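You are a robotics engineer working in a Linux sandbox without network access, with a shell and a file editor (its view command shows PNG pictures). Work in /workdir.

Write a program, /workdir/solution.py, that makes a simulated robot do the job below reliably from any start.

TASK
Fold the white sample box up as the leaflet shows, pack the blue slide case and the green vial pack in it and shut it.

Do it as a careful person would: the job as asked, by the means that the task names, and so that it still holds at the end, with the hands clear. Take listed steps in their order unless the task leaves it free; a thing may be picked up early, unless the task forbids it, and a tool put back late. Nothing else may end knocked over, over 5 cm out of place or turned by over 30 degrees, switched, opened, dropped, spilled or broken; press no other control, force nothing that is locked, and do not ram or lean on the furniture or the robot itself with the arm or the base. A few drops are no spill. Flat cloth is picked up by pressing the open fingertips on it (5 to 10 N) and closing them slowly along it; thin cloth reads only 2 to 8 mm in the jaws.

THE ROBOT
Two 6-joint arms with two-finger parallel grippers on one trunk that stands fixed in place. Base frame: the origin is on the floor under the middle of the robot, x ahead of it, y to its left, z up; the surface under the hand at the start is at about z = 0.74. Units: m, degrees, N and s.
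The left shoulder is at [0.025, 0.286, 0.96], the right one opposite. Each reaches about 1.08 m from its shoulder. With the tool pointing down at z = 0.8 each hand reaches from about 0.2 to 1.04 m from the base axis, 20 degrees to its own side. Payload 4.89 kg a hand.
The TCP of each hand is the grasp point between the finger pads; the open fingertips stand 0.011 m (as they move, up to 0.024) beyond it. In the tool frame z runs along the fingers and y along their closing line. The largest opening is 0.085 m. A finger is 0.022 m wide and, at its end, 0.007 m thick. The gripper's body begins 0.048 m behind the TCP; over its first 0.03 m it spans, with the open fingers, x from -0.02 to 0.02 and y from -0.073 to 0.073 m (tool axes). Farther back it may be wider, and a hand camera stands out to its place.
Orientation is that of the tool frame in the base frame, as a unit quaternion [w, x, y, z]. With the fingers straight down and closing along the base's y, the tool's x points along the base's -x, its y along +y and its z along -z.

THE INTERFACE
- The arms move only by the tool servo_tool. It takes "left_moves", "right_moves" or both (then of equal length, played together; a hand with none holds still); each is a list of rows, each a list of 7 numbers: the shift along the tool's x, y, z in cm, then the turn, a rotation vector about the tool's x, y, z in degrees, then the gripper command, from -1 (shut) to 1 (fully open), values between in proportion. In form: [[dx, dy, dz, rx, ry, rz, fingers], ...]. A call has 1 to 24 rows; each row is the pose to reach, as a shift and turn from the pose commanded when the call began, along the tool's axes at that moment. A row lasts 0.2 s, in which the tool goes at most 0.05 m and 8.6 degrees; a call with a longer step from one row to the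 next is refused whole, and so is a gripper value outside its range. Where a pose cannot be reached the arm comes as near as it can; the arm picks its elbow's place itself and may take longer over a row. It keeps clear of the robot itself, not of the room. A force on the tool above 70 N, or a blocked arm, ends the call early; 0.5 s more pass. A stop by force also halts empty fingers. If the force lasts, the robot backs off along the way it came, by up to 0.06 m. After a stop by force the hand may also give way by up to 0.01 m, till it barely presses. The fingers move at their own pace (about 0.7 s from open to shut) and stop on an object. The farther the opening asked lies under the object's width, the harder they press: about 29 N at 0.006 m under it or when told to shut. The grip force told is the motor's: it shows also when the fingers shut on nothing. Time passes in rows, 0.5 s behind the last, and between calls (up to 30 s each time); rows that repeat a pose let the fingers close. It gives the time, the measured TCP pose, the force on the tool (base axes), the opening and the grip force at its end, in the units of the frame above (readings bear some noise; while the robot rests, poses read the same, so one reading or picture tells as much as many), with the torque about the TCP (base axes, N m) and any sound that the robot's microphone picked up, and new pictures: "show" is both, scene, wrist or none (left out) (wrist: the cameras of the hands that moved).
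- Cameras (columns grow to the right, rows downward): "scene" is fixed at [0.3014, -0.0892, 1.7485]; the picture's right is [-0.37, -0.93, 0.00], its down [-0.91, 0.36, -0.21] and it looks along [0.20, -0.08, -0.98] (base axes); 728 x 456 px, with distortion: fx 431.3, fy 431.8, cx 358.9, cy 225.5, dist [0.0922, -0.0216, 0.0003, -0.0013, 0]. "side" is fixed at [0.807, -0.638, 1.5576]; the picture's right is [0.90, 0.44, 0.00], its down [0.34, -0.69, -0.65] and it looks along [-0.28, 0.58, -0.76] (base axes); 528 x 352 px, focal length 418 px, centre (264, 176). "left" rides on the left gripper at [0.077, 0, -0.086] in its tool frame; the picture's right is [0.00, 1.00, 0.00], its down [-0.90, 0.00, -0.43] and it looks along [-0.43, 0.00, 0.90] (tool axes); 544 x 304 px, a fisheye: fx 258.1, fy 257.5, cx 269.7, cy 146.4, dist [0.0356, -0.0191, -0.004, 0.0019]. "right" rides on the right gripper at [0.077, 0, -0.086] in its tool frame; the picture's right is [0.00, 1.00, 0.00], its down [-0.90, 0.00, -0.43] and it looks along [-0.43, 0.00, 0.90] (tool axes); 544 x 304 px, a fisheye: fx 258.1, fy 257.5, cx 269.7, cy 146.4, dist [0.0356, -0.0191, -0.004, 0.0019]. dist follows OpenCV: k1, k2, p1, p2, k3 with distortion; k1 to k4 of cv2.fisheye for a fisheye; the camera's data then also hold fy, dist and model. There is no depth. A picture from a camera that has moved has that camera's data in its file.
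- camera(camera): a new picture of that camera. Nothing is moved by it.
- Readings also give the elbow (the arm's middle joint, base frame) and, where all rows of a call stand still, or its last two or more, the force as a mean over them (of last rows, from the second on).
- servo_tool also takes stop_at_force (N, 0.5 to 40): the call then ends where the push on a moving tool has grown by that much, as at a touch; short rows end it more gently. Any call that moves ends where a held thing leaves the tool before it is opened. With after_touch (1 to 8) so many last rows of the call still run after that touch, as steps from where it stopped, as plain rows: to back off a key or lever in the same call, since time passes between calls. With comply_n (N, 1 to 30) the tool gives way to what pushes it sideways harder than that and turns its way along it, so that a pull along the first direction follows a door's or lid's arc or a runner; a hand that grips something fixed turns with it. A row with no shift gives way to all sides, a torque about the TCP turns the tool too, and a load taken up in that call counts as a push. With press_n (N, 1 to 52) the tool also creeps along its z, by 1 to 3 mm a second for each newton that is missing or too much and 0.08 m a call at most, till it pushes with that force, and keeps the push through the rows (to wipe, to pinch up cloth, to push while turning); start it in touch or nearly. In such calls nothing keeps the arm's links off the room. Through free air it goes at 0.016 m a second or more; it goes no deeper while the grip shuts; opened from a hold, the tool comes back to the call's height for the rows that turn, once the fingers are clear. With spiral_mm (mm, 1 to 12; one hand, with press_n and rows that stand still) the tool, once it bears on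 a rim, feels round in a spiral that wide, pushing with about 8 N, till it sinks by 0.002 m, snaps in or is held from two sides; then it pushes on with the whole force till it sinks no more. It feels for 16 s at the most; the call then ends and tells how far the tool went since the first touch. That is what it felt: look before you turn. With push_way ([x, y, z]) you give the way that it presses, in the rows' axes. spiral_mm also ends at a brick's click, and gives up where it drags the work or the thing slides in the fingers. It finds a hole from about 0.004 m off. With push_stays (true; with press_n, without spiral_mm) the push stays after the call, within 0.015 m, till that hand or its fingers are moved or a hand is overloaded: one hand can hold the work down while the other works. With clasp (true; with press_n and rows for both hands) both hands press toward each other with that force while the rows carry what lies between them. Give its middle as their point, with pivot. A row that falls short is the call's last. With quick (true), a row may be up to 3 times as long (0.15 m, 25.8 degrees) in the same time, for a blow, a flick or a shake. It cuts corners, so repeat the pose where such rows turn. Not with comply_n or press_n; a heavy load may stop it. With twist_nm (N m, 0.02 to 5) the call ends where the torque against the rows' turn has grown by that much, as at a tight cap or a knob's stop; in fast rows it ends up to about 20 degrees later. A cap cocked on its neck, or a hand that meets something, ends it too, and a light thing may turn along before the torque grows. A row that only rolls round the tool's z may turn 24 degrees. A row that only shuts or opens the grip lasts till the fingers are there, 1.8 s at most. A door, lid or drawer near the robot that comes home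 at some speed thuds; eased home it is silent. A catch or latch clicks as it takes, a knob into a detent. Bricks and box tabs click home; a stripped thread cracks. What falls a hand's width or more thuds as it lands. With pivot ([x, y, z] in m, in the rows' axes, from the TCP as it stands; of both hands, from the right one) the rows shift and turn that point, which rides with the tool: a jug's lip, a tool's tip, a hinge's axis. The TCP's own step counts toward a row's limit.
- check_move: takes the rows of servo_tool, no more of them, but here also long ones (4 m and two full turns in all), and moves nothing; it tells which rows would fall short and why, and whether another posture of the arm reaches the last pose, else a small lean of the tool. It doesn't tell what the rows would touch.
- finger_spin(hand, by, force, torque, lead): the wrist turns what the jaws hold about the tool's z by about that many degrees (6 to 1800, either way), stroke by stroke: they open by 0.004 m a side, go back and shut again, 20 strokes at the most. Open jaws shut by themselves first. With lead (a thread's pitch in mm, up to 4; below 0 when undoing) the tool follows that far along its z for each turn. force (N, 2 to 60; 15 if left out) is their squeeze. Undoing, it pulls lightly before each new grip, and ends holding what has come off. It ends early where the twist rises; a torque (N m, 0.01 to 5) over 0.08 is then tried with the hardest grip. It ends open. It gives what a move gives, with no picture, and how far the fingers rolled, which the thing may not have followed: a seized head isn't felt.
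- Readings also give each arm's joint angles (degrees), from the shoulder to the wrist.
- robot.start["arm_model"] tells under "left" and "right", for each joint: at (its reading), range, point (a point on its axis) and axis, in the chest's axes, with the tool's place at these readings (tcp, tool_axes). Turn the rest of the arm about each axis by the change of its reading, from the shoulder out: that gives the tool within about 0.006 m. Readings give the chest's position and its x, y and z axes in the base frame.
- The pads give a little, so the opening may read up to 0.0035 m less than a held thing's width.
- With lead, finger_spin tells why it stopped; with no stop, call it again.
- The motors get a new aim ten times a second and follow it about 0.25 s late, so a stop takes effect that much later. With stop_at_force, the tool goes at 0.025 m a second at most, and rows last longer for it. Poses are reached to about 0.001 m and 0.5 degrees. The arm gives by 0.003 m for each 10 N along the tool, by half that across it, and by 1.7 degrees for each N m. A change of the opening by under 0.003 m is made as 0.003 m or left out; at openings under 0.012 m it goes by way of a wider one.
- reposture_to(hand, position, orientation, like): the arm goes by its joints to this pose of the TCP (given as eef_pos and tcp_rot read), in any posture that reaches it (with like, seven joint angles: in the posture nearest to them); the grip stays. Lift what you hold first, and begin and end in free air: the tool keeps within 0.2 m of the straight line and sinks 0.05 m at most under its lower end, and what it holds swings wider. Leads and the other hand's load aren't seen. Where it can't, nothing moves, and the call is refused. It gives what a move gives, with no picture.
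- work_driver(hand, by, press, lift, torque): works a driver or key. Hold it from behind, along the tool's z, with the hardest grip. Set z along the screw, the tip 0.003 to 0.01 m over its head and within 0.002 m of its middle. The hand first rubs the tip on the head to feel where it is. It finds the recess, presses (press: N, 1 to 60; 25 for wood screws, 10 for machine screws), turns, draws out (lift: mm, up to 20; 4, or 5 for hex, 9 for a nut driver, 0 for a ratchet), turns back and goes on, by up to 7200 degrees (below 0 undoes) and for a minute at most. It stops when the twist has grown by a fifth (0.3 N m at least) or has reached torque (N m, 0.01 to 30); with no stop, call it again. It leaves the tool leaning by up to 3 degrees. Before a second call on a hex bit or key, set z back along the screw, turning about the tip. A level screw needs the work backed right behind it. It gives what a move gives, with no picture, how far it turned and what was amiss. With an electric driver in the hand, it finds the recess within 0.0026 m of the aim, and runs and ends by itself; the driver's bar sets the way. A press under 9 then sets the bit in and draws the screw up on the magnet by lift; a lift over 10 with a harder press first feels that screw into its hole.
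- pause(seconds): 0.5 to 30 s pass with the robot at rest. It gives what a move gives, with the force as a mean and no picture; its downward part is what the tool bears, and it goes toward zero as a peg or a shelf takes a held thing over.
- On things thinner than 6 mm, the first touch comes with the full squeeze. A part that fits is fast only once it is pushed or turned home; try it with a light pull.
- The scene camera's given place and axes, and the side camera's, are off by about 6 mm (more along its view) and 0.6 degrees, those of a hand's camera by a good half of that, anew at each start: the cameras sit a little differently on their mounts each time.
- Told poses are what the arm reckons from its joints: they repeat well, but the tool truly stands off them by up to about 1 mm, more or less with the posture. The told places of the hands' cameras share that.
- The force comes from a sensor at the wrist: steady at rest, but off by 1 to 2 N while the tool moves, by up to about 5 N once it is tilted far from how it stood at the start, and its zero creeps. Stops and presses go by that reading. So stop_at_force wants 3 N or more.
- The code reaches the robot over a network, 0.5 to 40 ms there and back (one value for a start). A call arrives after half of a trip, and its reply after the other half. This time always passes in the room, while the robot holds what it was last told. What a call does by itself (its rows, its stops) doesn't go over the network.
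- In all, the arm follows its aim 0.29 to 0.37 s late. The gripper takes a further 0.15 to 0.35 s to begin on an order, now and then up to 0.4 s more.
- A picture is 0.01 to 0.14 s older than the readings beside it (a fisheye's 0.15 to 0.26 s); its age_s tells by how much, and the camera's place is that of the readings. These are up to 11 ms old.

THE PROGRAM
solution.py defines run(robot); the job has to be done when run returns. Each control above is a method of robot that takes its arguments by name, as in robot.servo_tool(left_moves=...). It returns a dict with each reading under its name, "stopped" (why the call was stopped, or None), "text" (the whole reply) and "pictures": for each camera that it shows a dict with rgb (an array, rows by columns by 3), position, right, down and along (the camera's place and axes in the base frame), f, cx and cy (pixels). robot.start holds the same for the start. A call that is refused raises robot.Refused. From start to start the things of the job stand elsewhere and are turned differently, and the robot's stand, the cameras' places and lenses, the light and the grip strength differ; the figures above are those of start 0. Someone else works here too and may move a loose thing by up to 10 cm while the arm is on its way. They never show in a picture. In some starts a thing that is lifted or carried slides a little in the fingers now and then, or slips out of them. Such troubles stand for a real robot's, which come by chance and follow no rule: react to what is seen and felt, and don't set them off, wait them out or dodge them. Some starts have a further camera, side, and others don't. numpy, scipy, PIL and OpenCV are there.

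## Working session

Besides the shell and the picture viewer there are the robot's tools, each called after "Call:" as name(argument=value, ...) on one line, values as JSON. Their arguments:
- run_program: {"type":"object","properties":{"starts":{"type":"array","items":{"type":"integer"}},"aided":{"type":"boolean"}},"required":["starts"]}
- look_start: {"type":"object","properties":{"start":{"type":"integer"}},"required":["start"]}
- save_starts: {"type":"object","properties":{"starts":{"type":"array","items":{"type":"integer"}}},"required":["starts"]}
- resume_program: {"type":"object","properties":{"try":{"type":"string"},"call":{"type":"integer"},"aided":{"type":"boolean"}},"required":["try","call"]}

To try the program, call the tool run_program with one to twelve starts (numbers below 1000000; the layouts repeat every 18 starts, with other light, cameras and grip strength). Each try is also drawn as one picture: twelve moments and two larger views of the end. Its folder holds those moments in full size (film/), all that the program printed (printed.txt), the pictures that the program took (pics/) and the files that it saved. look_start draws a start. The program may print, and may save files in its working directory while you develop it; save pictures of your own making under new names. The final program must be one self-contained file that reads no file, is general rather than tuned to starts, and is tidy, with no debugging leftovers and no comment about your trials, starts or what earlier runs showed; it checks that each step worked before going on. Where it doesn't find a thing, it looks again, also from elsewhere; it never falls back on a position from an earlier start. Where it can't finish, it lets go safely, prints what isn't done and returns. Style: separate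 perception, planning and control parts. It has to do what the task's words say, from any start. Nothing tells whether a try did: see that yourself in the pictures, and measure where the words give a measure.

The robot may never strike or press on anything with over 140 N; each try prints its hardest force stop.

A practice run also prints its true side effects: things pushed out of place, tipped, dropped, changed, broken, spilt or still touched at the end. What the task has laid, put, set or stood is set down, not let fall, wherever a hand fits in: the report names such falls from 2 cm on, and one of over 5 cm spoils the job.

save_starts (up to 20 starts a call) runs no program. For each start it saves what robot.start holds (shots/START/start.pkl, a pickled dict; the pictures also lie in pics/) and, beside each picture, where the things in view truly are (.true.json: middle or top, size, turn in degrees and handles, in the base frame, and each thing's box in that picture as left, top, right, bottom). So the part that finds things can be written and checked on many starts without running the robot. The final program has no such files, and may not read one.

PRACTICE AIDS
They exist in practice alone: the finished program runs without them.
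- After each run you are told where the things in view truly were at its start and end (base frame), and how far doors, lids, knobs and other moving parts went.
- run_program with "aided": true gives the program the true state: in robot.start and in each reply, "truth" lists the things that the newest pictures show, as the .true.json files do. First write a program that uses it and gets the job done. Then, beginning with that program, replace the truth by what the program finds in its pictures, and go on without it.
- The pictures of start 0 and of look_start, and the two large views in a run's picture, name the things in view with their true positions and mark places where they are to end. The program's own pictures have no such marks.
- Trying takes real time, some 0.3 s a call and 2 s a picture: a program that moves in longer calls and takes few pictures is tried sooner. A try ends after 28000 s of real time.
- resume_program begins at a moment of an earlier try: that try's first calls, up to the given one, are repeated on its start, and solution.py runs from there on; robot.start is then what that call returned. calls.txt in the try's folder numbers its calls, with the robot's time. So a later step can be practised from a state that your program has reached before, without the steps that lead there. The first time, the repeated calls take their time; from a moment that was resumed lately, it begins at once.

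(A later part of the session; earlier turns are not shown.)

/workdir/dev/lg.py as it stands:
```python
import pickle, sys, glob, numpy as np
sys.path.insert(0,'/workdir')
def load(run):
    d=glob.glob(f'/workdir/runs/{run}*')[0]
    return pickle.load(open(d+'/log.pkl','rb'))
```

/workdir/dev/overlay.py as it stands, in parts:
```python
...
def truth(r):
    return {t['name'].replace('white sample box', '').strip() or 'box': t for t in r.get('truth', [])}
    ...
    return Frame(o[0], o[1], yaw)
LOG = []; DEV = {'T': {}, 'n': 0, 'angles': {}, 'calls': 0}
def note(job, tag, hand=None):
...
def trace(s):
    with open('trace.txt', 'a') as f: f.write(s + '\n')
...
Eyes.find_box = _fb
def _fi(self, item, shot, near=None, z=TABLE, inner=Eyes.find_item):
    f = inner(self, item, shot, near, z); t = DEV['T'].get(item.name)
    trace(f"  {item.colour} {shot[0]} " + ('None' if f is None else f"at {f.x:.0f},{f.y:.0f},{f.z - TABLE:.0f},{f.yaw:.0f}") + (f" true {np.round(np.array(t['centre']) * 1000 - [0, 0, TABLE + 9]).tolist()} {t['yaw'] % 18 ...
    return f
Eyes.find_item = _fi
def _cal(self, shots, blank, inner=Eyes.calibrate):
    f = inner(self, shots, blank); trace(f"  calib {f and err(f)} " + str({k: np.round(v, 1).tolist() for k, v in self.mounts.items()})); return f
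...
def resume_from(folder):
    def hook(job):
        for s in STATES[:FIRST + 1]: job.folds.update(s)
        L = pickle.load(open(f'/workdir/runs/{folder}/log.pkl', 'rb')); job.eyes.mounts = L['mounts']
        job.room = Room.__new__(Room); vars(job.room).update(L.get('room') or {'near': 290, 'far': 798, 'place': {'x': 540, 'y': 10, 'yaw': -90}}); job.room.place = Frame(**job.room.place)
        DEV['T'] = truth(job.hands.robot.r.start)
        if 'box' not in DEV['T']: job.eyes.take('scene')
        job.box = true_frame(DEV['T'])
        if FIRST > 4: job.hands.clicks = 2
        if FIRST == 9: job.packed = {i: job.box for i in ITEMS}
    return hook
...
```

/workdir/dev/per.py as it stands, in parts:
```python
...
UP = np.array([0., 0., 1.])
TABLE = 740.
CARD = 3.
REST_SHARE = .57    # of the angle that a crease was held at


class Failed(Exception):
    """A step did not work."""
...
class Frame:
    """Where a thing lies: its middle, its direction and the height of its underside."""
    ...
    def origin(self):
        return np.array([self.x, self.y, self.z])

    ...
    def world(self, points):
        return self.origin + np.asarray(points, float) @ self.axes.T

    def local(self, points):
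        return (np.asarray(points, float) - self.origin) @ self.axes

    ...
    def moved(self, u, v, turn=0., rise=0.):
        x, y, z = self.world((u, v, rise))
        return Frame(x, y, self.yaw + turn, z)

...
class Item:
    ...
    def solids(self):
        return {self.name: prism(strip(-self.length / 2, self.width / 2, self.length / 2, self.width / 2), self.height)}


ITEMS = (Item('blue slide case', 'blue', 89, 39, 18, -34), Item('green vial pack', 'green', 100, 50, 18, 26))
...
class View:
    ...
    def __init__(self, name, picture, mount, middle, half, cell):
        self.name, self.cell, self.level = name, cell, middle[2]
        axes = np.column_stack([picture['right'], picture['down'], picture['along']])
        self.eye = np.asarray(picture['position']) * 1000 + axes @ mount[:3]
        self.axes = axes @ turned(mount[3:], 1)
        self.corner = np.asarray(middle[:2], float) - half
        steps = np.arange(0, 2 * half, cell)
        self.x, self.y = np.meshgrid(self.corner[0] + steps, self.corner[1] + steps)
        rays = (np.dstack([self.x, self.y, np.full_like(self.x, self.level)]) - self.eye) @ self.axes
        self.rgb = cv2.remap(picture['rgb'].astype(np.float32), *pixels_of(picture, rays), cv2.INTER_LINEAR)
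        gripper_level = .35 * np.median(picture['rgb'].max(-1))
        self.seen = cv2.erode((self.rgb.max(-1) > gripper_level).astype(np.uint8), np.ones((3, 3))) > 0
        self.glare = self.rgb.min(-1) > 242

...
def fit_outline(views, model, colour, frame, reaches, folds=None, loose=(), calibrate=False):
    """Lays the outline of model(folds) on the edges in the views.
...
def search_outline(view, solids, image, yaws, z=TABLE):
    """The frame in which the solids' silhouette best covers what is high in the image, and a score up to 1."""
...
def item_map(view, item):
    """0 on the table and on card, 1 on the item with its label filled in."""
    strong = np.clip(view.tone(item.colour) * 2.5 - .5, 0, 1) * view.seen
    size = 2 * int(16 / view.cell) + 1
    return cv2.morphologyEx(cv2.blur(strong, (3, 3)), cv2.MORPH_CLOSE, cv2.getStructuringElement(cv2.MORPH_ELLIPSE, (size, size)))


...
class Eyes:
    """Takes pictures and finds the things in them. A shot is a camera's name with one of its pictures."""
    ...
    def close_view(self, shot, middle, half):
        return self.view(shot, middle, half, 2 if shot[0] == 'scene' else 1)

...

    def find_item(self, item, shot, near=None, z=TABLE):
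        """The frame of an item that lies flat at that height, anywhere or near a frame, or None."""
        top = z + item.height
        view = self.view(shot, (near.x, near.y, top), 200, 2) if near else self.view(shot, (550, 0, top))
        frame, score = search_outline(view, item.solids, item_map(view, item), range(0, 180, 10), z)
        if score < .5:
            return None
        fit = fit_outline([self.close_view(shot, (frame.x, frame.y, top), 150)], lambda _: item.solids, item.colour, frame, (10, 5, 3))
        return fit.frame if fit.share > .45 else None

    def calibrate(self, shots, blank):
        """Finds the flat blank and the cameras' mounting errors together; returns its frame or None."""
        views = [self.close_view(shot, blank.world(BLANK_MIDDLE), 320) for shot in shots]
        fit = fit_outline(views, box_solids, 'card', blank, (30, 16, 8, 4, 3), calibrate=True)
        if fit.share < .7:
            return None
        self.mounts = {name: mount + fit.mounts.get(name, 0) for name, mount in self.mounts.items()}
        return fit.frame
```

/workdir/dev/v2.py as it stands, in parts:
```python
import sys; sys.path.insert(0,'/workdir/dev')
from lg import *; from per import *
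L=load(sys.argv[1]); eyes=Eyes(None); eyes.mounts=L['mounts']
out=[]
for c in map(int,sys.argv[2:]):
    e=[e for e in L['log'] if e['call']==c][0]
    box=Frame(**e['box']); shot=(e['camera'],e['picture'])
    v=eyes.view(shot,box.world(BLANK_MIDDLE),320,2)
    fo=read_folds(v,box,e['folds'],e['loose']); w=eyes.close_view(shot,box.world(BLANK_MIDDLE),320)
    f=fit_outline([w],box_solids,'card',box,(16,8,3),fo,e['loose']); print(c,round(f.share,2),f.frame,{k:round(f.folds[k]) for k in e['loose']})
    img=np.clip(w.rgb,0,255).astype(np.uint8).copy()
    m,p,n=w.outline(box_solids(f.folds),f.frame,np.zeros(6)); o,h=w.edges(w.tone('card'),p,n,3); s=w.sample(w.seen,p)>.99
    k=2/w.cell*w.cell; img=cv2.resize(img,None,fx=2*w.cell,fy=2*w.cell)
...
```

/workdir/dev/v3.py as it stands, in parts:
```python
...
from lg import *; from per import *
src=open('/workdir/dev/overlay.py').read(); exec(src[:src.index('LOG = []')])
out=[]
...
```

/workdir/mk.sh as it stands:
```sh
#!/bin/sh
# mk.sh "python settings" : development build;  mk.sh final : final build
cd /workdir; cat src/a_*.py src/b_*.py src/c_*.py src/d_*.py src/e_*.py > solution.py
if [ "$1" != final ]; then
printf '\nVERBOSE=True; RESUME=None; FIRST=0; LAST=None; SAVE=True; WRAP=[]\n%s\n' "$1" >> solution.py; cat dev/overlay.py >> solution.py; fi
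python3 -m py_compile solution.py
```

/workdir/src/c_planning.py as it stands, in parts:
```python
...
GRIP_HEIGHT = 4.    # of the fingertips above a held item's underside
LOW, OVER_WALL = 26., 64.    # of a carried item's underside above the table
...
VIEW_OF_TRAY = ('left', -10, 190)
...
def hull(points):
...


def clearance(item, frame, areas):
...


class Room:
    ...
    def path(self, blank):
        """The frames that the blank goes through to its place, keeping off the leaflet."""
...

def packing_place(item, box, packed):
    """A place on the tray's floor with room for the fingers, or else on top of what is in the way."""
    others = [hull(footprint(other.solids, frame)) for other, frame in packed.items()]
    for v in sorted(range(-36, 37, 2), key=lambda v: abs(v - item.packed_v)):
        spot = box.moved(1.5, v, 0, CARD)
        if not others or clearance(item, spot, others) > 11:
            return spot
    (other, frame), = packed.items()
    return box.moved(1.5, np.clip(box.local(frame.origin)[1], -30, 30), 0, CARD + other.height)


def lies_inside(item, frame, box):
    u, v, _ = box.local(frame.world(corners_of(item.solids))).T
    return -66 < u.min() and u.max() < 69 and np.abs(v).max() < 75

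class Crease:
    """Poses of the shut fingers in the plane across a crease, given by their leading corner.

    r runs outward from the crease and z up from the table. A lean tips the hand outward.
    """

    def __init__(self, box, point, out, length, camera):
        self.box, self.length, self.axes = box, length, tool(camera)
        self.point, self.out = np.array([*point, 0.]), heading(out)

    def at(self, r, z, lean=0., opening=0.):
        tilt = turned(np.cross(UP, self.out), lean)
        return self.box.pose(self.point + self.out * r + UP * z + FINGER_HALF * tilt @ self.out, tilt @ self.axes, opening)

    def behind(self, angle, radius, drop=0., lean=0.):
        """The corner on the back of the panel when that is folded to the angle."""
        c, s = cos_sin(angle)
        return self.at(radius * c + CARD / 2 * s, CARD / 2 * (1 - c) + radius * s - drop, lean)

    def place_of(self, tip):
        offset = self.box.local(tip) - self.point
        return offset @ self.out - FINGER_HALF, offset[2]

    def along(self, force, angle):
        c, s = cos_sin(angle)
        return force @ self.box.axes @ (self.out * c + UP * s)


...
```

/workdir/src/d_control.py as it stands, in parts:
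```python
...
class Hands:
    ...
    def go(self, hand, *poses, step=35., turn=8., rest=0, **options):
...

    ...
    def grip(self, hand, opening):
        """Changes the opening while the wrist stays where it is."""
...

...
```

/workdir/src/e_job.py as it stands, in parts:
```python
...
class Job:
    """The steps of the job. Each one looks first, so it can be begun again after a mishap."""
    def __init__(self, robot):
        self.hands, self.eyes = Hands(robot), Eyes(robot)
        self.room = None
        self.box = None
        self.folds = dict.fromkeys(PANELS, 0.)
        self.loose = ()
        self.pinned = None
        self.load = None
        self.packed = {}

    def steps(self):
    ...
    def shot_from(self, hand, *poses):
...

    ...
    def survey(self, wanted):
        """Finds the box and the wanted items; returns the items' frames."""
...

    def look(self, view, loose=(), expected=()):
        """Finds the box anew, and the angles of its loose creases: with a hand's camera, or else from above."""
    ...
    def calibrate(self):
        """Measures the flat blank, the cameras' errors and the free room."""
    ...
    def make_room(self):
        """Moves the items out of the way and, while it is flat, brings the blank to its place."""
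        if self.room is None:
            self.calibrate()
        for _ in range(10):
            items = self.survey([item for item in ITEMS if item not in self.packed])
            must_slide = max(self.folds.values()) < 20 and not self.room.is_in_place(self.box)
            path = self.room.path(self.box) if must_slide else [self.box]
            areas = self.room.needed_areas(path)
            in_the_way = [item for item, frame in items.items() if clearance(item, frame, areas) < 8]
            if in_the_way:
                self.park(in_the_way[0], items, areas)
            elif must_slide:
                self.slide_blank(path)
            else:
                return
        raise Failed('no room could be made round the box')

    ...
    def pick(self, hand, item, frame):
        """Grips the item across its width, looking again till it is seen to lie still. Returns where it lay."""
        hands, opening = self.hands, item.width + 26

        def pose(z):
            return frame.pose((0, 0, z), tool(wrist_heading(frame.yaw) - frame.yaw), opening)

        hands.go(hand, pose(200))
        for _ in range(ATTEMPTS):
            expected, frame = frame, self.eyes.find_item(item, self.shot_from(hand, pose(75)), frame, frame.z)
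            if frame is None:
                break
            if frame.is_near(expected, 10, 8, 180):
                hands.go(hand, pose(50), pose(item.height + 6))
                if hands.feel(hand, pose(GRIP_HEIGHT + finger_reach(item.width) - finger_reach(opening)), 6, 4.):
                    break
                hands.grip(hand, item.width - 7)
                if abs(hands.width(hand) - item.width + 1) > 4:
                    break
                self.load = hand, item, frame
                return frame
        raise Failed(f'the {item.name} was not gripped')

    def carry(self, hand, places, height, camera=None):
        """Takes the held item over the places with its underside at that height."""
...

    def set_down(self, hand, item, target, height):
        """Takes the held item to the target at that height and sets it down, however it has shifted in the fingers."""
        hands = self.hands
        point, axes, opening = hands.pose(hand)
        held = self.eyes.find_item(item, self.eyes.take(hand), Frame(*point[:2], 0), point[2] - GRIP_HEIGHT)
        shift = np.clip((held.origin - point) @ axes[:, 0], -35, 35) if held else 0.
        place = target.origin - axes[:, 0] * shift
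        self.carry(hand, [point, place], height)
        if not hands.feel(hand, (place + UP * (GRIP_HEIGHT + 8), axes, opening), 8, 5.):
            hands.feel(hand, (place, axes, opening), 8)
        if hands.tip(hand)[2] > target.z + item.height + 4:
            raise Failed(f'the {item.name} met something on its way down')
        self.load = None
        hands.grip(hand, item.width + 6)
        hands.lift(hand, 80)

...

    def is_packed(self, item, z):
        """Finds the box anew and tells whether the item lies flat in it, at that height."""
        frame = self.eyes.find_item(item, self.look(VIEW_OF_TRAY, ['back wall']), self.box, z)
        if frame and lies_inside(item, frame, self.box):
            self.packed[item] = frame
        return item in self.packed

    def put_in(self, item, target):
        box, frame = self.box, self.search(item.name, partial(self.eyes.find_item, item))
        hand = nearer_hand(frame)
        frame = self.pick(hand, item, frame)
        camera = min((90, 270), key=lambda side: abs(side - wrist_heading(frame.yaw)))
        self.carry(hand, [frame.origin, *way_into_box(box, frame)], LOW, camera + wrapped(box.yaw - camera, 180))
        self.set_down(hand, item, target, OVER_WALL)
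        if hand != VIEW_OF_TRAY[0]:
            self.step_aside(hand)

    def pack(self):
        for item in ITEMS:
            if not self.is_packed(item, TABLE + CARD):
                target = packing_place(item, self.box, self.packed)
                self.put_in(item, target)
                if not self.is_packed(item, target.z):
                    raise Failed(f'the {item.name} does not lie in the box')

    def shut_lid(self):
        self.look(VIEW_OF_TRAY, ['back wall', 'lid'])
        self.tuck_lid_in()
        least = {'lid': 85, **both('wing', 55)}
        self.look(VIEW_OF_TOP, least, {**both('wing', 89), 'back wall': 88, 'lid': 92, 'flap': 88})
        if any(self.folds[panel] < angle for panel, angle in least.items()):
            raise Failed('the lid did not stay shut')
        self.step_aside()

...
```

Call:
run_program(starts=[27,28,29,30], aided=true)

```text
start 27: the program ran to its end; ended at 677 s after 336 calls; force stops 0; side effects: none; picture: runs/051_start27/film.png
truly, at the start (base frame, m): white sample box middle [0.599, -0.193, 0.741], turned 101.0 degrees; blue slide case middle [0.624, 0.234, 0.749], turned -110.0 degrees; white sample box inside top [0.598, -0.193, 0.743], turned 101.0 degrees; green vial pack middle [0.501, -0.417, 0.749], turned -129.0 degrees; white sample box left side middle [0.619, -0.297, 0.741], turned to -0.0 degrees (shut 90.0, open 0.0); white sample box left back ear middle [0.526, -0.315, 0.741], turned to 0.0 degrees (shut 90.0, open 0.0); white sample box left front ear middle [0.715, -0.278, 0.741], turned to -0.0 degrees (shut 90.0, open 0.0); white sample box right side middle [0.579, -0.089, 0.741], turned to -0.0 degrees (shut 90.0, open 0.0); white sample box left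 lid wing middle [0.431, -0.322, 0.741], turned to 0.0 degrees (shut 90.0, open 0.0); white sample box back wall middle [0.505, -0.211, 0.741], turned to -0.0 degrees (shut 90.0, open 0.0); white sample box front wall middle [0.693, -0.175, 0.741], turned to -0.0 degrees (shut 90.0, open 0.0); white sample box right front ear middle [0.675, -0.071, 0.741], turned to -0.0 degrees (shut 90.0, open 0.0); white sample box right back ear middle [0.486, -0.108, 0.741], turned to 0.0 degrees (shut 90.0, open 0.0); white sample box wall top middle [0.72, -0.17, 0.741], turned to -0.0 degrees (shut 90.0, open 0.0); white sample box inner wall middle [0.747, -0.165, 0.741], turned to 0.0 degrees (shut 90.0, open 0.0); white sample box lid middle [0.416, -0.228, 0.741], turned to -0.0 degrees (shut 90.0, open 0.0)
truly, at the end (base frame, m): white sample box middle [0.545, 0.006, 0.741], turned -180.0 degrees; blue slide case middle [0.509, 0.004, 0.752], turned -90.0 degrees; white sample box inside top [0.545, 0.004, 0.743], turned -180.0 degrees; green vial pack middle [0.57, 0.004, 0.752], turned -90.0 degrees
truly, parts that move: white sample box left side turns from 90 (shut) to 0 (open) degrees: -0 at the start, -0.1 to 134.3 on the way, 89.6 at the end; white sample box left back ear turns from 90 (shut) to 0 (open) degrees: 0 at the start, -0.3 to 163 on the way, 89.4 at the end; white sample box left front ear turns from 90 (shut) to 0 (open) degrees: -0 at the start, -0.3 to 153.9 on the way, 89.6 at the end; white sample box right side turns from 90 (shut) to 0 (open) degrees: -0 at the start, -0.1 to 131.7 on the way, 89.6 at the end; white sample box left lid wing turns from 90 (shut) to 0 (open) degrees: 0 at the start, 0 to 154.4 on the way, 89.5 at the end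; white sample box back wall turns from 90 (shut) to 0 (open) degrees: -0 at the start, -0.8 to 90.7 on the way, 87.3 at the end; white sample box front wall turns from 90 (shut) to 0 (open) degrees: -0 at the start, -0.1 to 91 on the way, 89.4 at the end; white sample box right front ear turns from 90 (shut) to 0 (open) degrees: -0 at the start, -0 to 154.4 on the way, 89.6 at the end
121s c62 == 0  box[-1, 0],0
202s c104 == 1 Ls=78 Rs=76 box[-1, 1],0
237s c118 == 2 Ls=75 Rs=74 Lfe=89 Rfe=89 box[-1, 1],0
274s c139 == 3 fw=40 wt=7 iw=12 box[-2, 1],0
339s c172 == 4 Ls=90 fw=90 wt=95 iw=85 box[-3, 1],0
384s c191 == 5 Rs=90 Lbe=94 Rbe=95 box[-1, 0],0
495s c252 == 6 wt=93 Lw=90 Rw=89 flap=49 box[0, 0],0
542s c270 == 7 bw=42 box[-1, 0],0
620s c309 == 8  box[-1, 1],0
676s c336 == 9  box[-14, 0],-0
676s c336 DONE  box[-14, 0],-0

start 28: the program ran to its end; ended at 683 s after 335 calls; force stops 0; side effects: none; picture: runs/051_start28/film.png
truly, at the start (base frame, m): white sample box middle [0.484, -0.017, 0.741], turned -99.0 degrees; blue slide case middle [0.555, 0.286, 0.749], turned 113.0 degrees; white sample box inside top [0.486, -0.017, 0.743], turned -99.0 degrees; green vial pack middle [0.468, -0.258, 0.749], turned 156.0 degrees; white sample box right back ear middle [0.562, -0.135, 0.741], turned to 0.0 degrees (shut 90.0, open 0.0); white sample box right side middle [0.468, -0.121, 0.741], turned to -0.0 degrees (shut 90.0, open 0.0); white sample box right lid wing middle [0.657, -0.139, 0.741], turned to 0.0 degrees (shut 90.0, open 0.0); white sample box back wall middle [0.579, -0.031, 0.741], turned to -0.0 degrees (shut 90.0, open 0.0); white sample box right front ear middle [0.372, -0.107, 0.741], turned to -0.0 degrees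 (shut 90.0, open 0.0); white sample box lid middle [0.668, -0.045, 0.741], turned to 0.0 degrees (shut 90.0, open 0.0); white sample box front wall middle [0.389, -0.002, 0.741], turned to -0.0 degrees (shut 90.0, open 0.0); white sample box wall top middle [0.362, 0.002, 0.741], turned to -0.0 degrees (shut 90.0, open 0.0); white sample box lid flap middle [0.753, -0.058, 0.741], turned to 0.0 degrees (shut 90.0, open 0.0); white sample box left back ear middle [0.594, 0.073, 0.741], turned to 0.0 degrees (shut 90.0, open 0.0); white sample box left side middle [0.5, 0.088, 0.741], turned to -0.0 degrees (shut 90.0, open 0.0); white sample box inner wall middle [0.336, 0.006, 0.741], turned to 0.0 degrees (shut 90.0, open 0.0)
truly, at the end (base frame, m): white sample box middle [0.547, 0.013, 0.741], turned 180.0 degrees; blue slide case middle [0.511, 0.013, 0.752], turned 88.0 degrees; white sample box inside top [0.547, 0.011, 0.743], turned 180.0 degrees; green vial pack middle [0.575, 0.012, 0.752], turned 90.0 degrees
truly, parts that move: white sample box right back ear turns from 90 (shut) to 0 (open) degrees: 0 at the start, -0.2 to 163.6 on the way, 89.4 at the end; white sample box right side turns from 90 (shut) to 0 (open) degrees: -0 at the start, -0 to 133.1 on the way, 89.6 at the end; white sample box right lid wing turns from 90 (shut) to 0 (open) degrees: 0 at the start, 0 to 151.3 on the way, 88 at the end; white sample box back wall turns from 90 (shut) to 0 (open) degrees: -0 at the start, -0.7 to 90.7 on the way, 87.3 at the end; white sample box right front ear turns from 90 (shut) to 0 (open) degrees: -0 at the start, -0 to 151.6 on the way, 89.6 at the end; white sample box lid turns from 90 (shut) to 0 (open) degrees: 0 at the start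, -0.2 to 92.8 on the way, 92.8 at the end; white sample box front wall turns from 90 (shut) to 0 (open) degrees: -0 at the start, -0.1 to 90.8 on the way, 89.4 at the end; white sample box wall top turns from 90 (shut) to 0 (open) degrees: -0 at the start, -0 to 97.1 on the way, 93.2 at the end
60s c29 !! stopped in row 2 (left hand): the held thing left the tool; the commanded pose is now the measured one  box[-1, -1],0
120s c63 == 0  box[1, -1],0
203s c105 == 1 Ls=78 Rs=77 box[1, -1],0
238s c119 == 2 Ls=75 Rs=75 Lfe=90 Rfe=88 box[1, -1],0
278s c141 == 3 fw=39 wt=10 iw=9 box[2, -1],0
344s c174 == 4 Ls=90 Rs=90 Rfe=90 fw=90 wt=95 iw=85 box[1, 0],0
391s c193 == 5 Lbe=96 Rbe=95 box[0, -1],0
499s c251 == 6 wt=93 Lw=90 Rw=88 flap=50 box[1, -1],0
547s c269 == 7 bw=43 box[0, -2],0
627s c308 == 8  box[0, -1],0
683s c335 == 9  box[1, -1],0
683s c335 DONE  box[1, -1],0

start 29: the program ran to its end; ended at 636 s after 319 calls; force stops 0; side effects: none; picture: runs/051_start29/film.png
truly, at the start (base frame, m): white sample box middle [0.448, 0.009, 0.741], turned -98.0 degrees; blue slide case middle [0.478, 0.272, 0.749], turned -42.0 degrees; white sample box inside top [0.449, 0.008, 0.743], turned -98.0 degrees; green vial pack middle [0.348, -0.232, 0.749], turned 99.0 degrees; white sample box right lid wing middle [0.623, -0.111, 0.741], turned to 0.0 degrees (shut 90.0, open 0.0); white sample box right back ear middle [0.528, -0.109, 0.741], turned to 0.0 degrees (shut 90.0, open 0.0); white sample box right side middle [0.434, -0.096, 0.741], turned to -0.0 degrees (shut 90.0, open 0.0); white sample box lid middle [0.632, -0.016, 0.741], turned to -0.0 degrees (shut 90.0, open 0.0); white sample box left back ear middle [0.556, 0.1, 0.741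], turned to 0.0 degrees (shut 90.0, open 0.0); white sample box back wall middle [0.543, -0.004, 0.741], turned to -0.0 degrees (shut 90.0, open 0.0); white sample box left lid wing middle [0.648, 0.078, 0.741], turned to 0.0 degrees (shut 90.0, open 0.0); white sample box lid flap middle [0.717, -0.028, 0.741], turned to 0.0 degrees (shut 90.0, open 0.0); white sample box left side middle [0.462, 0.113, 0.741], turned to -0.0 degrees (shut 90.0, open 0.0); white sample box right front ear middle [0.337, -0.083, 0.741], turned to -0.0 degrees (shut 90.0, open 0.0); box leaflet middle [0.93, -0.098, 0.873], turned -77.0 degrees; white sample box left front ear middle [0.365, 0.126, 0.741], turned to -0.0 degrees (shut 90.0, open 0.0)
truly, at the end (base frame, m): white sample box middle [0.546, 0.011, 0.741], turned -179.0 degrees; blue slide case middle [0.511, 0.01, 0.752], turned -90.0 degrees; white sample box inside top [0.546, 0.009, 0.743], turned -179.0 degrees; green vial pack middle [0.574, 0.009, 0.752], turned 90.0 degrees
truly, parts that move: white sample box right lid wing turns from 90 (shut) to 0 (open) degrees: 0 at the start, 0 to 148.9 on the way, 87.7 at the end; white sample box right back ear turns from 90 (shut) to 0 (open) degrees: 0 at the start, -0.1 to 162.7 on the way, 89.4 at the end; white sample box right side turns from 90 (shut) to 0 (open) degrees: -0 at the start, -0.1 to 132.6 on the way, 89.5 at the end; white sample box lid turns from 90 (shut) to 0 (open) degrees: -0 at the start, -0.5 to 93 on the way, 93 at the end; white sample box left back ear turns from 90 (shut) to 0 (open) degrees: 0 at the start, -0.8 to 164.2 on the way, 89.4 at the end; white sample box back wall turns from 90 (shut) to 0 (open) degrees: -0 at the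 start, -1.5 to 90.7 on the way, 87.4 at the end; white sample box left lid wing turns from 90 (shut) to 0 (open) degrees: 0 at the start, 0 to 153.5 on the way, 89 at the end; white sample box lid flap turns from 90 (shut) to 0 (open) degrees: 0 at the start, 0 to 102.9 on the way, 86.6 at the end
92s c47 == 0  box[-1, -1],0
171s c88 == 1 Ls=78 Rs=77 box[0, -1],0
206s c102 == 2 Ls=76 Rs=75 Lfe=89 Rfe=88 box[0, 0],0
243s c124 == 3 fw=38 wt=7 iw=12 box[1, 0],-0
304s c158 == 4 Ls=90 Rfe=90 fw=90 wt=95 iw=85 box[2, 0],-0
349s c177 == 5 Rs=90 Lbe=95 Rbe=94 wt=93 box[0, 0],0
453s c235 == 6 Lw=90 Rw=87 flap=49 box[0, -2],0
501s c253 == 7 bw=43 box[1, -1],0
577s c292 == 8  box[0, -1],0
636s c319 == 9  box[0, -1],1
636s c319 DONE  box[0, -1],1

start 30: the program ran to its end; ended at 630 s after 305 calls; force stops 0; side effects: none; picture: runs/051_start30/film.png
truly, at the start (base frame, m): white sample box middle [0.444, -0.048, 0.741], turned -132.0 degrees; blue slide case middle [0.358, 0.222, 0.749], turned 143.0 degrees; white sample box inside top [0.445, -0.049, 0.743], turned -132.0 degrees; green vial pack middle [0.394, -0.34, 0.749], turned -83.0 degrees; white sample box right lid wing middle [0.52, -0.246, 0.741], turned to 0.0 degrees (shut 90.0, open 0.0); white sample box lid flap middle [0.645, -0.231, 0.741], turned to 0.0 degrees (shut 90.0, open 0.0); white sample box right back ear middle [0.443, -0.19, 0.741], turned to 0.0 degrees (shut 90.0, open 0.0); white sample box lid middle [0.581, -0.173, 0.741], turned to 0.0 degrees (shut 90.0, open 0.0); white sample box left side middle [0.515, 0.03, 0.741], turned to -0.0 degrees (shut 90.0, open 0.0); white sample box left front ear middle [0.443, 0.096, 0.741], turned to -0.0 degrees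 (shut 90.0, open 0.0); white sample box left back ear middle [0.585, -0.034, 0.741], turned to 0.0 degrees (shut 90.0, open 0.0); box leaflet middle [0.905, 0.016, 0.873], turned -101.0 degrees; white sample box back wall middle [0.515, -0.113, 0.741], turned to -0.0 degrees (shut 90.0, open 0.0); white sample box right side middle [0.373, -0.126, 0.741], turned to -0.0 degrees (shut 90.0, open 0.0); white sample box left lid wing middle [0.648, -0.105, 0.741], turned to 0.0 degrees (shut 90.0, open 0.0); white sample box front wall middle [0.373, 0.016, 0.741], turned to -0.0 degrees (shut 90.0, open 0.0)
truly, at the end (base frame, m): white sample box middle [0.544, 0.009, 0.741], turned -179.0 degrees; blue slide case middle [0.509, 0.008, 0.752], turned 91.0 degrees; white sample box inside top [0.544, 0.007, 0.743], turned -179.0 degrees; green vial pack middle [0.57, 0.001, 0.752], turned -89.0 degrees
truly, parts that move: white sample box right lid wing turns from 90 (shut) to 0 (open) degrees: 0 at the start, 0 to 147.7 on the way, 87.7 at the end; white sample box lid flap turns from 90 (shut) to 0 (open) degrees: 0 at the start, 0 to 102.6 on the way, 87.1 at the end; white sample box right back ear turns from 90 (shut) to 0 (open) degrees: 0 at the start, -0.2 to 163.9 on the way, 89.4 at the end; white sample box lid turns from 90 (shut) to 0 (open) degrees: 0 at the start, -0.2 to 92.5 on the way, 92.5 at the end; white sample box left side turns from 90 (shut) to 0 (open) degrees: -0 at the start, -0.1 to 134.2 on the way, 89.6 at the end; white sample box left front ear turns from 90 (shut) to 0 (open) degrees: -0 at the start, -0.2 to 153.6 on the way, 89.6 at the end; white sample box left back ear turns from 90 (shut) to 0 (open) degrees: 0 at the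 start, -0.3 to 163 on the way, 89.4 at the end; white sample box back wall turns from 90 (shut) to 0 (open) degrees: -0 at the start, -0.7 to 90.7 on the way, 87.3 at the end
70s c32 == 0  box[0, 0],-0
155s c75 == 1 Ls=78 Rs=77 box[-1, 0],0
191s c89 == 2 Ls=75 Rs=75 Lfe=89 Rfe=88 box[-1, 1],0
230s c111 == 3 fw=39 wt=9 iw=10 box[-1, 0],0
291s c144 == 4 Ls=90 Rfe=90 fw=90 wt=95 iw=85 box[0, 1],-0
338s c163 == 5 Rs=90 Lbe=94 Rbe=95 wt=93 box[0, 1],0
447s c221 == 6 Lw=89 Rw=86 flap=49 box[2, 0],0
496s c239 == 7 bw=43 box[0, 0],0
573s c278 == 8  box[-1, 0],0
630s c305 == 9  box[0, 1],0
630s c305 DONE  box[0, 1],0
```

```bash
cd /workdir; python3 dev/sum.py 051; sed -n '/^c23 /,/^c52 /p' runs/051_start28/trace.txt | cut -c1-170; echo; sed -n '/== 8/,/== 9/p' runs/051_start30/trace.txt | sed 's/Ls=90 //; s/Rs=90 //; s/[LR][fb]e=[0-9]* //g; s/fw=89 wt=9. iw=86//' | cut -c1-130 | tail -24; cat src/a_*.py src/b_*.py > dev/per.py; python3 dev/v2.py 051_start27 335
```

```text
051_start27 min share [(0.73, 9), (0.77, 6)] max err [(2.6, 4), (13.3, 9)] none [] items [(3.0, 'scene', 0, '0')] F (42.4, 'c165') [] 
    box right share 0.73 err [13.3, 0.7],-0.1 at 545,-8,-90 lid 92/92.8 Lw 89/89.5 Rw 89/88.1
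051_start28 min share [(0.71, 0), (0.8, 6)] max err [(1.5, 6), (2.0, 3)] none [] items [(3.6, 'scene', 8, '0')] F (43.3, 'c167') ['c29 60s l [28.7, 344.3, 30.2] F[0.3, -0.6, -0.2] w30  STOP stopped in row 2 (left hand): the held thing left the tool; \n'] 
    box right share 0.94 err [-0.9, 1.2],-0.1 at 548,14,-90 lid 92/92.8 Lw 89/89.2 Rw 89/88.0
051_start29 min share [(0.78, 6), (0.79, 7)] max err [(1.6, 6), (1.7, 4)] none [] items [(3.6, 'scene', 0, '0')] F (46.7, 'c151') [] 
    box right share 0.95 err [0.0, 0.9],-0.0 at 547,11,-90 lid 92/93.0 Lw 89/89.0 Rw 89/87.7
051_start30 min share [(0.74, 6), (0.75, 6)] max err [(1.2, 7), (1.8, 6)] none [] items [(7.3, 'right', 8, '0')] F (43.7, 'c137') [] 
    box right share 0.92 err [-0.2, -0.5],-0.0 at 543,9,-89 lid 92/92.5 Lw 89/88.3 Rw 89/87.7
c23 52s l [26.3, 311.6, 199.7] F[-0.1, -0.2, -0.4] w65 
c24 54s l [26.1, 311.8, 75.1] F[0.6, -0.3, 0.5] w65 
  blue left at 555,287,0,113 true [555.0, 286.0, 0.0] 113.0 tilt 0
c26 55s l [23.8, 310.4, 24.2] F[0.1, 0.1, 0.1] w65 
c27 57s l [23.7, 310.5, 9.2] F[0.3, -0.1, 0.1] w65 
c28 59s l [23.6, 310.5, 3.4] F[0.3, -0.3, 0.2] w39 
c29 60s l [28.7, 344.3, 30.2] F[0.3, -0.6, -0.2] w30  STOP stopped in row 2 (left hand): the held thing left the tool; 
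  !! stopped in row 2 (left hand): the held thing left the tool; the commanded pose is now the measured one
c30 61s l [28.3, 344.5, 129.9] F[0.1, -0.1, -0.9] w32 
c31 62s l [28.5, 344.5, 140.2] F[0.1, -0.5, -0.4] w32 
c32 63s r [-7.9, -510.5, 250.8] F[0.1, 0.4, -0.5] w0 
c33 64s r [-7.8, -510.8, 260.7] F[0.0, 0.5, -1.4] w0 
c34 67s l [-165.3, 517.2, 249.2] F[0.5, -0.5, -0.4] w0 r [-7.9, -510.6, 250.6] F[0.3, 0.0, -0.1] w0 
c35 69s l [-165.2, 517.3, 249.2] F[0.4, -0.5, -0.6] w0 r [-7.9, -510.7, 250.6] F[0.2, -0.1, 0.1] w0 
  box scene share 1.00  at 485,-16,-9 
  blue scene at 569,314,0,111 true [566.0, 312.0, 0.0] 111.0 tilt 0
  green scene at 469,-259,0,156 true [468.0, -258.0, 0.0] 156.0 tilt 0
c37 74s r [20.4, -241.6, 199.8] F[-0.1, 0.1, -0.3] w76 
c38 76s r [20.4, -241.6, 75.0] F[0.2, -0.3, 0.5] w76 
  green right at 469,-257,0,156 true [468.0, -258.0, 0.0] 156.0 tilt 0
c40 77s r [20.5, -240.3, 24.5] F[-0.0, 0.2, -0.3] w76 
c41 78s r [20.8, -240.5, 10.9] F[0.1, 0.3, 0.2] w76 
c42 81s r [20.9, -240.5, 3.2] F[0.1, 0.3, 0.4] w50 
c43 83s r [-50.9, -330.1, 30.2] F[0.3, 0.2, -0.4] w50 
  green right at 386,-334,26,156 true [384.0, -334.0, 27.0] 156.0 tilt 0
c45 84s r [-51.0, -330.4, 30.2] F[0.6, 0.2, -0.3] w50 
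c46 86s r [-51.3, -329.7, 12.4] F[0.2, 0.4, -0.1] w50 
c47 88s r [-51.3, -329.8, 3.2] F[0.4, 0.3, 1.8] w50  STOP stopped in row 10 (right hand): the force on the tool change
c48 90s r [-51.3, -329.8, 5.6] F[0.2, 0.4, 0.0] w56 
c49 92s r [-51.2, -330.6, 85.9] F[0.1, 0.4, -0.6] w57 
c50 95s l [-165.2, 517.1, 249.2] F[0.3, -0.2, -0.6] w0 r [-6.7, -511.3, 248.7] F[0.0, 0.4, -0.8] w0 
  box scene share 1.00  at 485,-16,-9 
  blue scene at 569,314,0,111 true [566.0, 312.0, 0.0] 111.0 tilt 0
  green scene at 384,-335,0,156 true [384.0, -334.0, 0.0] 156.0 tilt 0
c52 99s l [-0.5, 150.7, 130.0] F[0.6, -0.2, -0.1] w85 r [0.6, -150.6, 129.6] F[0.0, -0.3, -0.5] w85 

  blue left at 509,6,3,91 true [510.0, 7.0, 3.0] 91.0 tilt 0
c259 535s l [-10.6, 35.2, 190.0] F[0.7, -0.0, 0.3] w0  bw=43 Lw=89
  box left share 0.76 err [0.8, -0.1],-0.5 at 543,7,-89 bw 43/42.8
  green left None true [394.0, -340.0, 0.0] 97.0 tilt 0
c261 540s l [-514.8, -136.7, 249.1] F[0.6, -0.1, -0.5] w0 r [525.2, -148.8, 250.4] F[-0.2, -0.2, -0.4] w0 Rw=86 flap=49
  green scene at 393,-341,0,97 true [394.0, -340.0, 0.0] 97.0 tilt 0
c263 543s r [346.0, -154.4, 199.2] F[-0.2, -0.4, -0.4] w76 bw=43 Lw=89 Rw=86 flap=49
c264 545s r [346.1, -154.3, 74.7] F[-0.1, -0.6, -0.3] w76 wt=93 iw=86 bw=43 Lw=89 Rw=86 flap=49
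  green right at 394,-341,0,97 true [394.0, -340.0, 0.0] 97.0 tilt 0
c266 546s r [345.8, -153.2, 23.7] F[-0.3, -0.3, -0.1] w76 wt=93 iw=86 bw=43 Lw=89 Rw=86 flap=49
c267 548s r [346.0, -153.1, 10.5] F[-0.1, -0.1, -0.1] w76 wt=93 iw=86 bw=43 Lw=89 Rw=86 flap=49
c268 550s r [346.0, -153.2, 2.6] F[-0.0, -0.2, 0.0] w50 wt=93 iw=86 bw=43 Lw=89 Rw=86 flap=49
c269 553s r [0.3, -169.7, 28.9] F[0.2, -0.2, -0.9] w50  bw=43 Rw=86
  green right at 376,12,26,91 true [374.0, 5.0, 21.0] 91.0 tilt 0
c271 556s r [9.1, 26.0, 66.7] F[-0.3, -0.5, -0.8] w50  bw=43 Lw=89
c272 559s r [8.4, 26.8, 14.1] F[-0.0, -0.2, -0.5] w50  bw=43 Lw=89
c273 561s r [8.5, 26.7, 11.2] F[-0.5, -0.1, 0.3] w50  bw=43 Lw=89 STOP stopped in row 7 (right hand): the force on the tool change
c274 563s r [8.6, 26.8, 13.8] F[-0.4, 0.2, -0.5] w56  bw=43 Lw=89
c275 564s r [8.9, 26.4, 93.5] F[-0.0, -0.3, -0.7] w56  bw=43 Lw=89
c276 569s r [524.4, -151.4, 248.9] F[-0.2, -0.3, 0.0] w0 Rw=86 flap=49
c277 573s l [-10.1, 34.8, 190.2] F[-0.2, 0.3, 0.4] w0  bw=43 Lw=89
  box left share 0.80 err [0.6, -0.1],-0.5 at 543,7,-89 bw 42/42.8
  green left at 570,-1,3,91 true [570.0, -1.0, 3.0] 91.0 tilt 0
== 9 shut the lid
335 0.57 Frame(x=np.float64(545.5231353552349), y=np.float64(-7.527217997514125), yaw=np.float64(-89.84630155473171), z=740.0) {'lid': 60, 'left wing': 90, 'right wing': 91}
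```

View /workdir/dev/v.png

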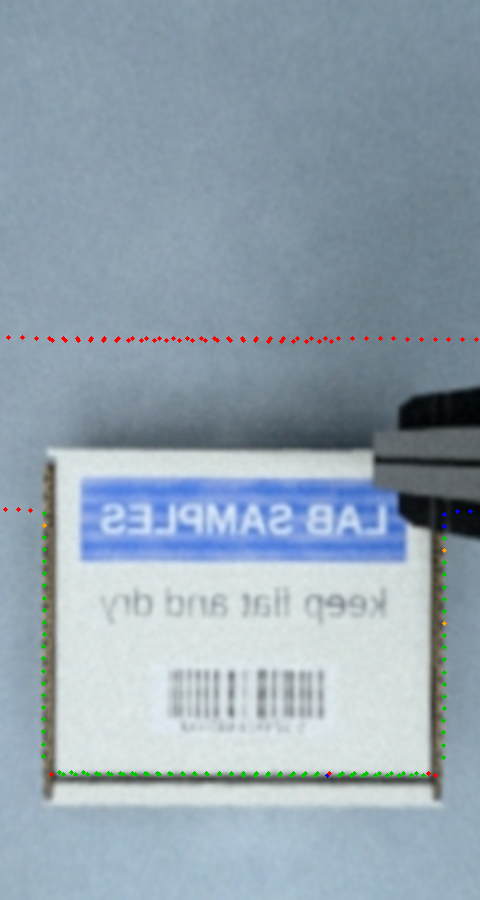

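```bash
cd /workdir; python3 - <<'E'
p='src/b_perception.py'; s=open(p).read()
old=s[s.index("    def find_item(self"):s.index("    def calibrate(self, shots")]
new='''    def find_item(self, item, shot, near=None, held=False):
        """The frame of an item that lies flat, anywhere on the table or near a frame, or None. A held one may have sunk."""
        z = near.z if near else TABLE
        top = z + item.height
        view = self.view(shot, (near.x, near.y, top), 200, 2) if near else self.view(shot, (550, 0, top))
        frame, score = search_outline(view, item.solids, item_map(view, item), range(0, 180, 10), z)
        if score < .5:
            return None

        def model(slack):
            return {name: corners - UP * slack['sunk'] for name, corners in item.solids.items()}

        fit = fit_outline([self.close_view(shot, (frame.x, frame.y, top), 150)], model, item.colour, frame, (10, 5, 3), {'sunk': 0.}, ['sunk'] * held)
        return fit.frame.moved(0, 0, rise=-fit.folds['sunk']) if fit.share > .45 else None

    def find_in_tray(self, item, shot, box):
        """The outline of the item, however it lies, if all of it is seen through the tray's opening; or None."""
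        view = self.view(shot, box.world((0, 0, RIM)), 130, 2)
        patches, _ = cv2.findContours((item_map(view, item) > .5).astype(np.uint8), cv2.RETR_EXTERNAL, cv2.CHAIN_APPROX_SIMPLE)
        for patch in patches:
            outline = view.corner + patch[:, 0] * view.cell
            u, v, _ = box.local(np.insert(outline, 2, view.level, axis=1)).T
            if cv2.contourArea(patch) * view.cell ** 2 > 700 and -66 < u.min() and u.max() < 71 and np.abs(v).max() < 81:
                return outline
        return None

'''
s=s.replace(old,new); open(p,'w').write(s)
p='src/a_geometry.py'; s=open(p).read()
s=s.replace("CARD = 3.\n","CARD = 3.\nRIM = 50.    # the height of the tray's walls\n"); open(p,'w').write(s)
p='src/c_planning.py'; s=open(p).read()
old=s[s.index("def packing_place"):s.index("class Crease")]
new='''def packing_place(item, box, packed):
    """A place on the tray's floor with room for the fingers, or else on top of what is in the way."""
    others = [hull(outline) for outline in packed.values()]
    for v in sorted(range(-36, 37, 2), key=lambda v: abs(v - item.packed_v)):
        spot = box.moved(1.5, v, 0, CARD)
        if not others or clearance(item, spot, others) > 9:
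            return spot
    (other, outline), = packed.items()
    middle = (outline.min(0) + outline.max(0)) / 2
    return box.moved(1.5, np.clip(box.local([*middle, TABLE])[1], -30, 30), 0, CARD + other.height)


'''
s=s.replace(old,new); open(p,'w').write(s)
p='src/e_job.py'; s=open(p).read()
s=s.replace('''            items = self.survey([item for item in ITEMS if item not in self.packed])
''','''            items = self.survey(() if self.packing else ITEMS)
''').replace("        self.packed = {}\n","        self.packing = False\n        self.packed = {}\n")
s=s.replace("self.shot_from(hand, pose(75)), frame, frame.z)","self.shot_from(hand, pose(75)), frame)")
s=s.replace("hands.go(hand, pose(50), pose(item.height + 6))","hands.go(hand, pose(RIM + 8))")
s=s.replace("Frame(*point[:2], 0), point[2] - GRIP_HEIGHT)","Frame(*point[:2], 0, point[2] - GRIP_HEIGHT), held=True)")
old=s[s.index("    def is_packed(self"):s.index("    def put_in(self")]
new='''    def look_into_tray(self):
        shot = self.look(VIEW_OF_TRAY, ['back wall'])
        for item in ITEMS:
            if (outline := self.eyes.find_in_tray(item, shot, self.box)) is not None:
                self.packed[item] = outline

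'''
s=s.replace(old,new)
old=s[s.index("    def pack(self):"):s.index("    def shut_lid(self")]
new='''    def pack(self):
        self.packing = True
        self.look_into_tray()
        for item in ITEMS:
            if item not in self.packed:
                self.put_in(item, packing_place(item, self.box, self.packed))
                self.look_into_tray()
            if item not in self.packed:
                raise Failed(f'the {item.name} does not lie in the box')

'''
s=s.replace(old,new); open(p,'w').write(s)
p='dev/overlay.py'; s=open(p).read()
s=s.replace("def _fi(self, item, shot, near=None, z=TABLE, inner=Eyes.find_item):\n    f = inner(self, item, shot, near, z)","def _fi(self, item, shot, near=None, held=False, inner=Eyes.find_item):\n    f = inner(self, item, shot, near, held)")
s=s.replace("def _cal(","def _ft(self, item, shot, box, inner=Eyes.find_in_tray):\n    o = inner(self, item, shot, box); q = None if o is None else box.local(np.insert(o, 2, 0, axis=1))[:, :2]\n    trace(f'  tray {item.colour} ' + ('None' if o is None else f'{np.round(q.min(0))} {np.round(q.max(0))}')); return o\nEyes.find_in_tray = _ft\ndef _cal(")
s=s.replace("if FIRST == 9: job.packed = {i: job.box for i in ITEMS}","if FIRST == 9: job.packing = True")
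open(p,'w').write(s)
E
cat src/a_*.py src/b_*.py > dev/per.py; cat > /tmp/t.py <<'E'
import sys,glob; sys.path.insert(0,'/workdir/dev')
from lg import *; from per import *
src=open('/workdir/dev/overlay.py').read(); exec(src[:src.index('LOG = []')])
for d in sorted(glob.glob('/workdir/runs/0[45][0179]_start*')):
    run=d.split('/')[-1]
    if run<'047': continue
    L=load(run); eyes=Eyes(None); eyes.mounts=L['mounts']; held=[]; tray=[]
    for e in L['log']:
        if e['step'] not in (0,8) or not e['box']: continue
        T=truth(e); shot=(e['camera'],e['picture']); box=Frame(**e['box'])
        for item in ITEMS:
            t=T.get(item.name)
            if e['camera']!='scene' and t and t['centre'][2]>.764:
                c=np.array(t['centre'])*1000; near=Frame(c[0],c[1],0,TABLE+26); r=[]
                for h in (False,True):
                    f=eyes.find_item(item,shot,near,h); r.append(None if f is None else (round(float(np.hypot(f.x-c[0],f.y-c[1])),1),round(float(f.z-c[2]+9),1)))
                held.append(f'{item.colour[0]} {r[0]}->{r[1]}')
        if e['step']==8 and (e['camera']=='scene' or np.linalg.norm(np.array(e['picture']['position'][:2])*1000-box.origin[:2])<60):
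            s=e['camera'][0]+':'
            for item in ITEMS:
                o=eyes.find_in_tray(item,shot,box); t=T.get(item.name); inside=t is not None and np.hypot(*box.local(np.array(t['centre'])*1000)[:2])<60
                s+=('+' if o is not None else '-') if inside==(o is not None) else 'X'
                if o is not None and e['camera']!='scene' and item.colour=='blue': s+=f"({box.local(np.insert(o,2,0,axis=1))[:,1].max():.0f})"
            tray.append(s)
    print(run,' '.join(held),'\n    ',' '.join(tray))
E
python3 /tmp/t.py
```

```text
047_start16 g (1.4, -1.0)->(1.5, -1.1) b (1.9, -1.0)->(3.9, -2.9) g (1.3, -1.0)->(1.9, -1.6) 
     l:-- s:-- l:+(-15)- l:+(-11)- s:+- l:+(-15)+
047_start5 b (1.5, -1.0)->(3.4, -2.8) g (3.9, 0.0)->(1.0, -2.3) g (3.4, -1.0)->(1.1, -3.1) b (0.7, 0.0)->(2.6, -2.2) g (2.7, -2.0)->(1.6, -3.1) 
     l:-- s:-- s:-- s:-- l:-- s:-- s:-- l:+(-11)- s:+- l:+(-11)- s:+- s:+- l:+(-10)+ s:++
049_start21 b (0.2, -1.0)->(1.6, -2.3) g (0.5, -1.0)->(2.7, -3.0) b (1.3, -1.0)->(2.2, -1.9) g (0.6, 0.0)->(3.1, -2.4) 
     l:-- s:-- l:+(-14)- l:+(-14)- s:+- l:+(-16)+
049_start26 g (2.0, -1.0)->(2.3, -1.5) b (1.6, -1.0)->(3.6, -2.8) g (2.5, -1.0)->(3.0, -1.8) 
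     l:-- s:-- l:+(-11)- l:+(-12)- s:+- l:+(-13)+
049_start31 g (1.9, 0.0)->(0.4, -1.5) b (3.1, 0.0)->(3.5, -3.4) g (0.9, -2.0)->(1.0, -1.8) 
     l:-- s:-- l:+(-14)- l:+(-14)- s:+- l:+(-14)+
050_start20 b (1.1, 0.0)->(3.0, -2.9) g (2.3, -2.0)->(2.2, -1.9) b (1.1, -1.0)->(2.1, -2.0) g (2.1, -1.0)->(2.7, -1.7) 
     l:-- s:-- l:+(-14)- l:+(-14)- s:+- l:+(-16)+
050_start22 g (2.5, 0.0)->(3.1, -0.6) b (2.0, -1.0)->(3.4, -2.7) g (2.7, 0.0)->(4.1, -1.7) 
     l:-- s:-- l:+(-14)- l:+(-12)- s:+- l:+(-14)+
050_start24 b (0.2, -1.0)->(2.7, -3.3) g (2.4, -1.0)->(2.8, -1.4) b (1.8, -1.0)->(3.5, -2.8) g (2.0, 0.0)->(2.7, -0.8) 
     l:-- s:-- l:+(-12)- l:+(-12)- s:+- l:+(-14)+
050_start25 g (1.0, 0.0)->(1.7, -0.7) b (1.4, 0.0)->(3.0, -2.1) g (1.6, -1.0)->(1.6, -1.0) 
     l:-- s:-- l:+(-12)- l:+(-12)- s:+- l:+(-16)+
051_start27 b (1.8, 0.0)->(1.7, -2.7) g (0.7, -1.0)->(0.9, -2.2) b (2.1, -1.0)->(2.7, -3.6) g (1.2, -1.0)->(2.0, -2.1) 
     l:-- s:-- l:+(-14)- l:+(-14)- s:+- l:+(-16)+
051_start28 g (2.3, -1.0)->(3.0, -1.7) b (1.1, -1.0)->(2.3, -2.3) g (1.7, -1.0)->(2.7, -2.3) 
     l:-- s:-- l:+(-12)- l:+(-12)- s:+- l:+(-14)+
051_start29 b (1.1, -1.0)->(4.3, -4.0) b (0.7, -1.0)->(3.1, -3.2) g (1.9, 0.0)->(3.1, -1.4) 
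     l:-- s:-- l:+(-12)- l:+(-12)- s:+- l:+(-14)+
051_start30 b (2.5, -1.0)->(4.5, -2.9) g (7.0, 5.0)->(1.0, -0.9) 
     l:-- s:-- l:+(-13)- l:+(-14)- s:+- l:+(-14)+
```

```bash
cd /workdir; sed -i 's/clearance(item, spot, others) > 9:/clearance(item, spot, others) > 11:/' src/c_planning.py
cat > /tmp/exp.txt <<'E'
ATTEMPTS=4; FIRST=8; RESUME='051_start30'
_sd = Job.set_down; _todo = ['drop', 'abort']
def _set_down(self, hand, item, target, height):
    if _todo and height == OVER_WALL:
        what = _todo.pop(0); point = self.hands.pose(hand)[0]
        self.carry(hand, [point, self.box.world((4, -8, 0))], height)
        if what == 'drop':
            self.hands.grip(hand, item.width + 8); self.hands.grip(hand, item.width - 7)
        raise Failed('test ' + what)
    return _sd(self, hand, item, target, height)
Job.set_down = _set_down
E
./mk.sh "$(cat /tmp/exp.txt)"
```

```text
(no output)
```

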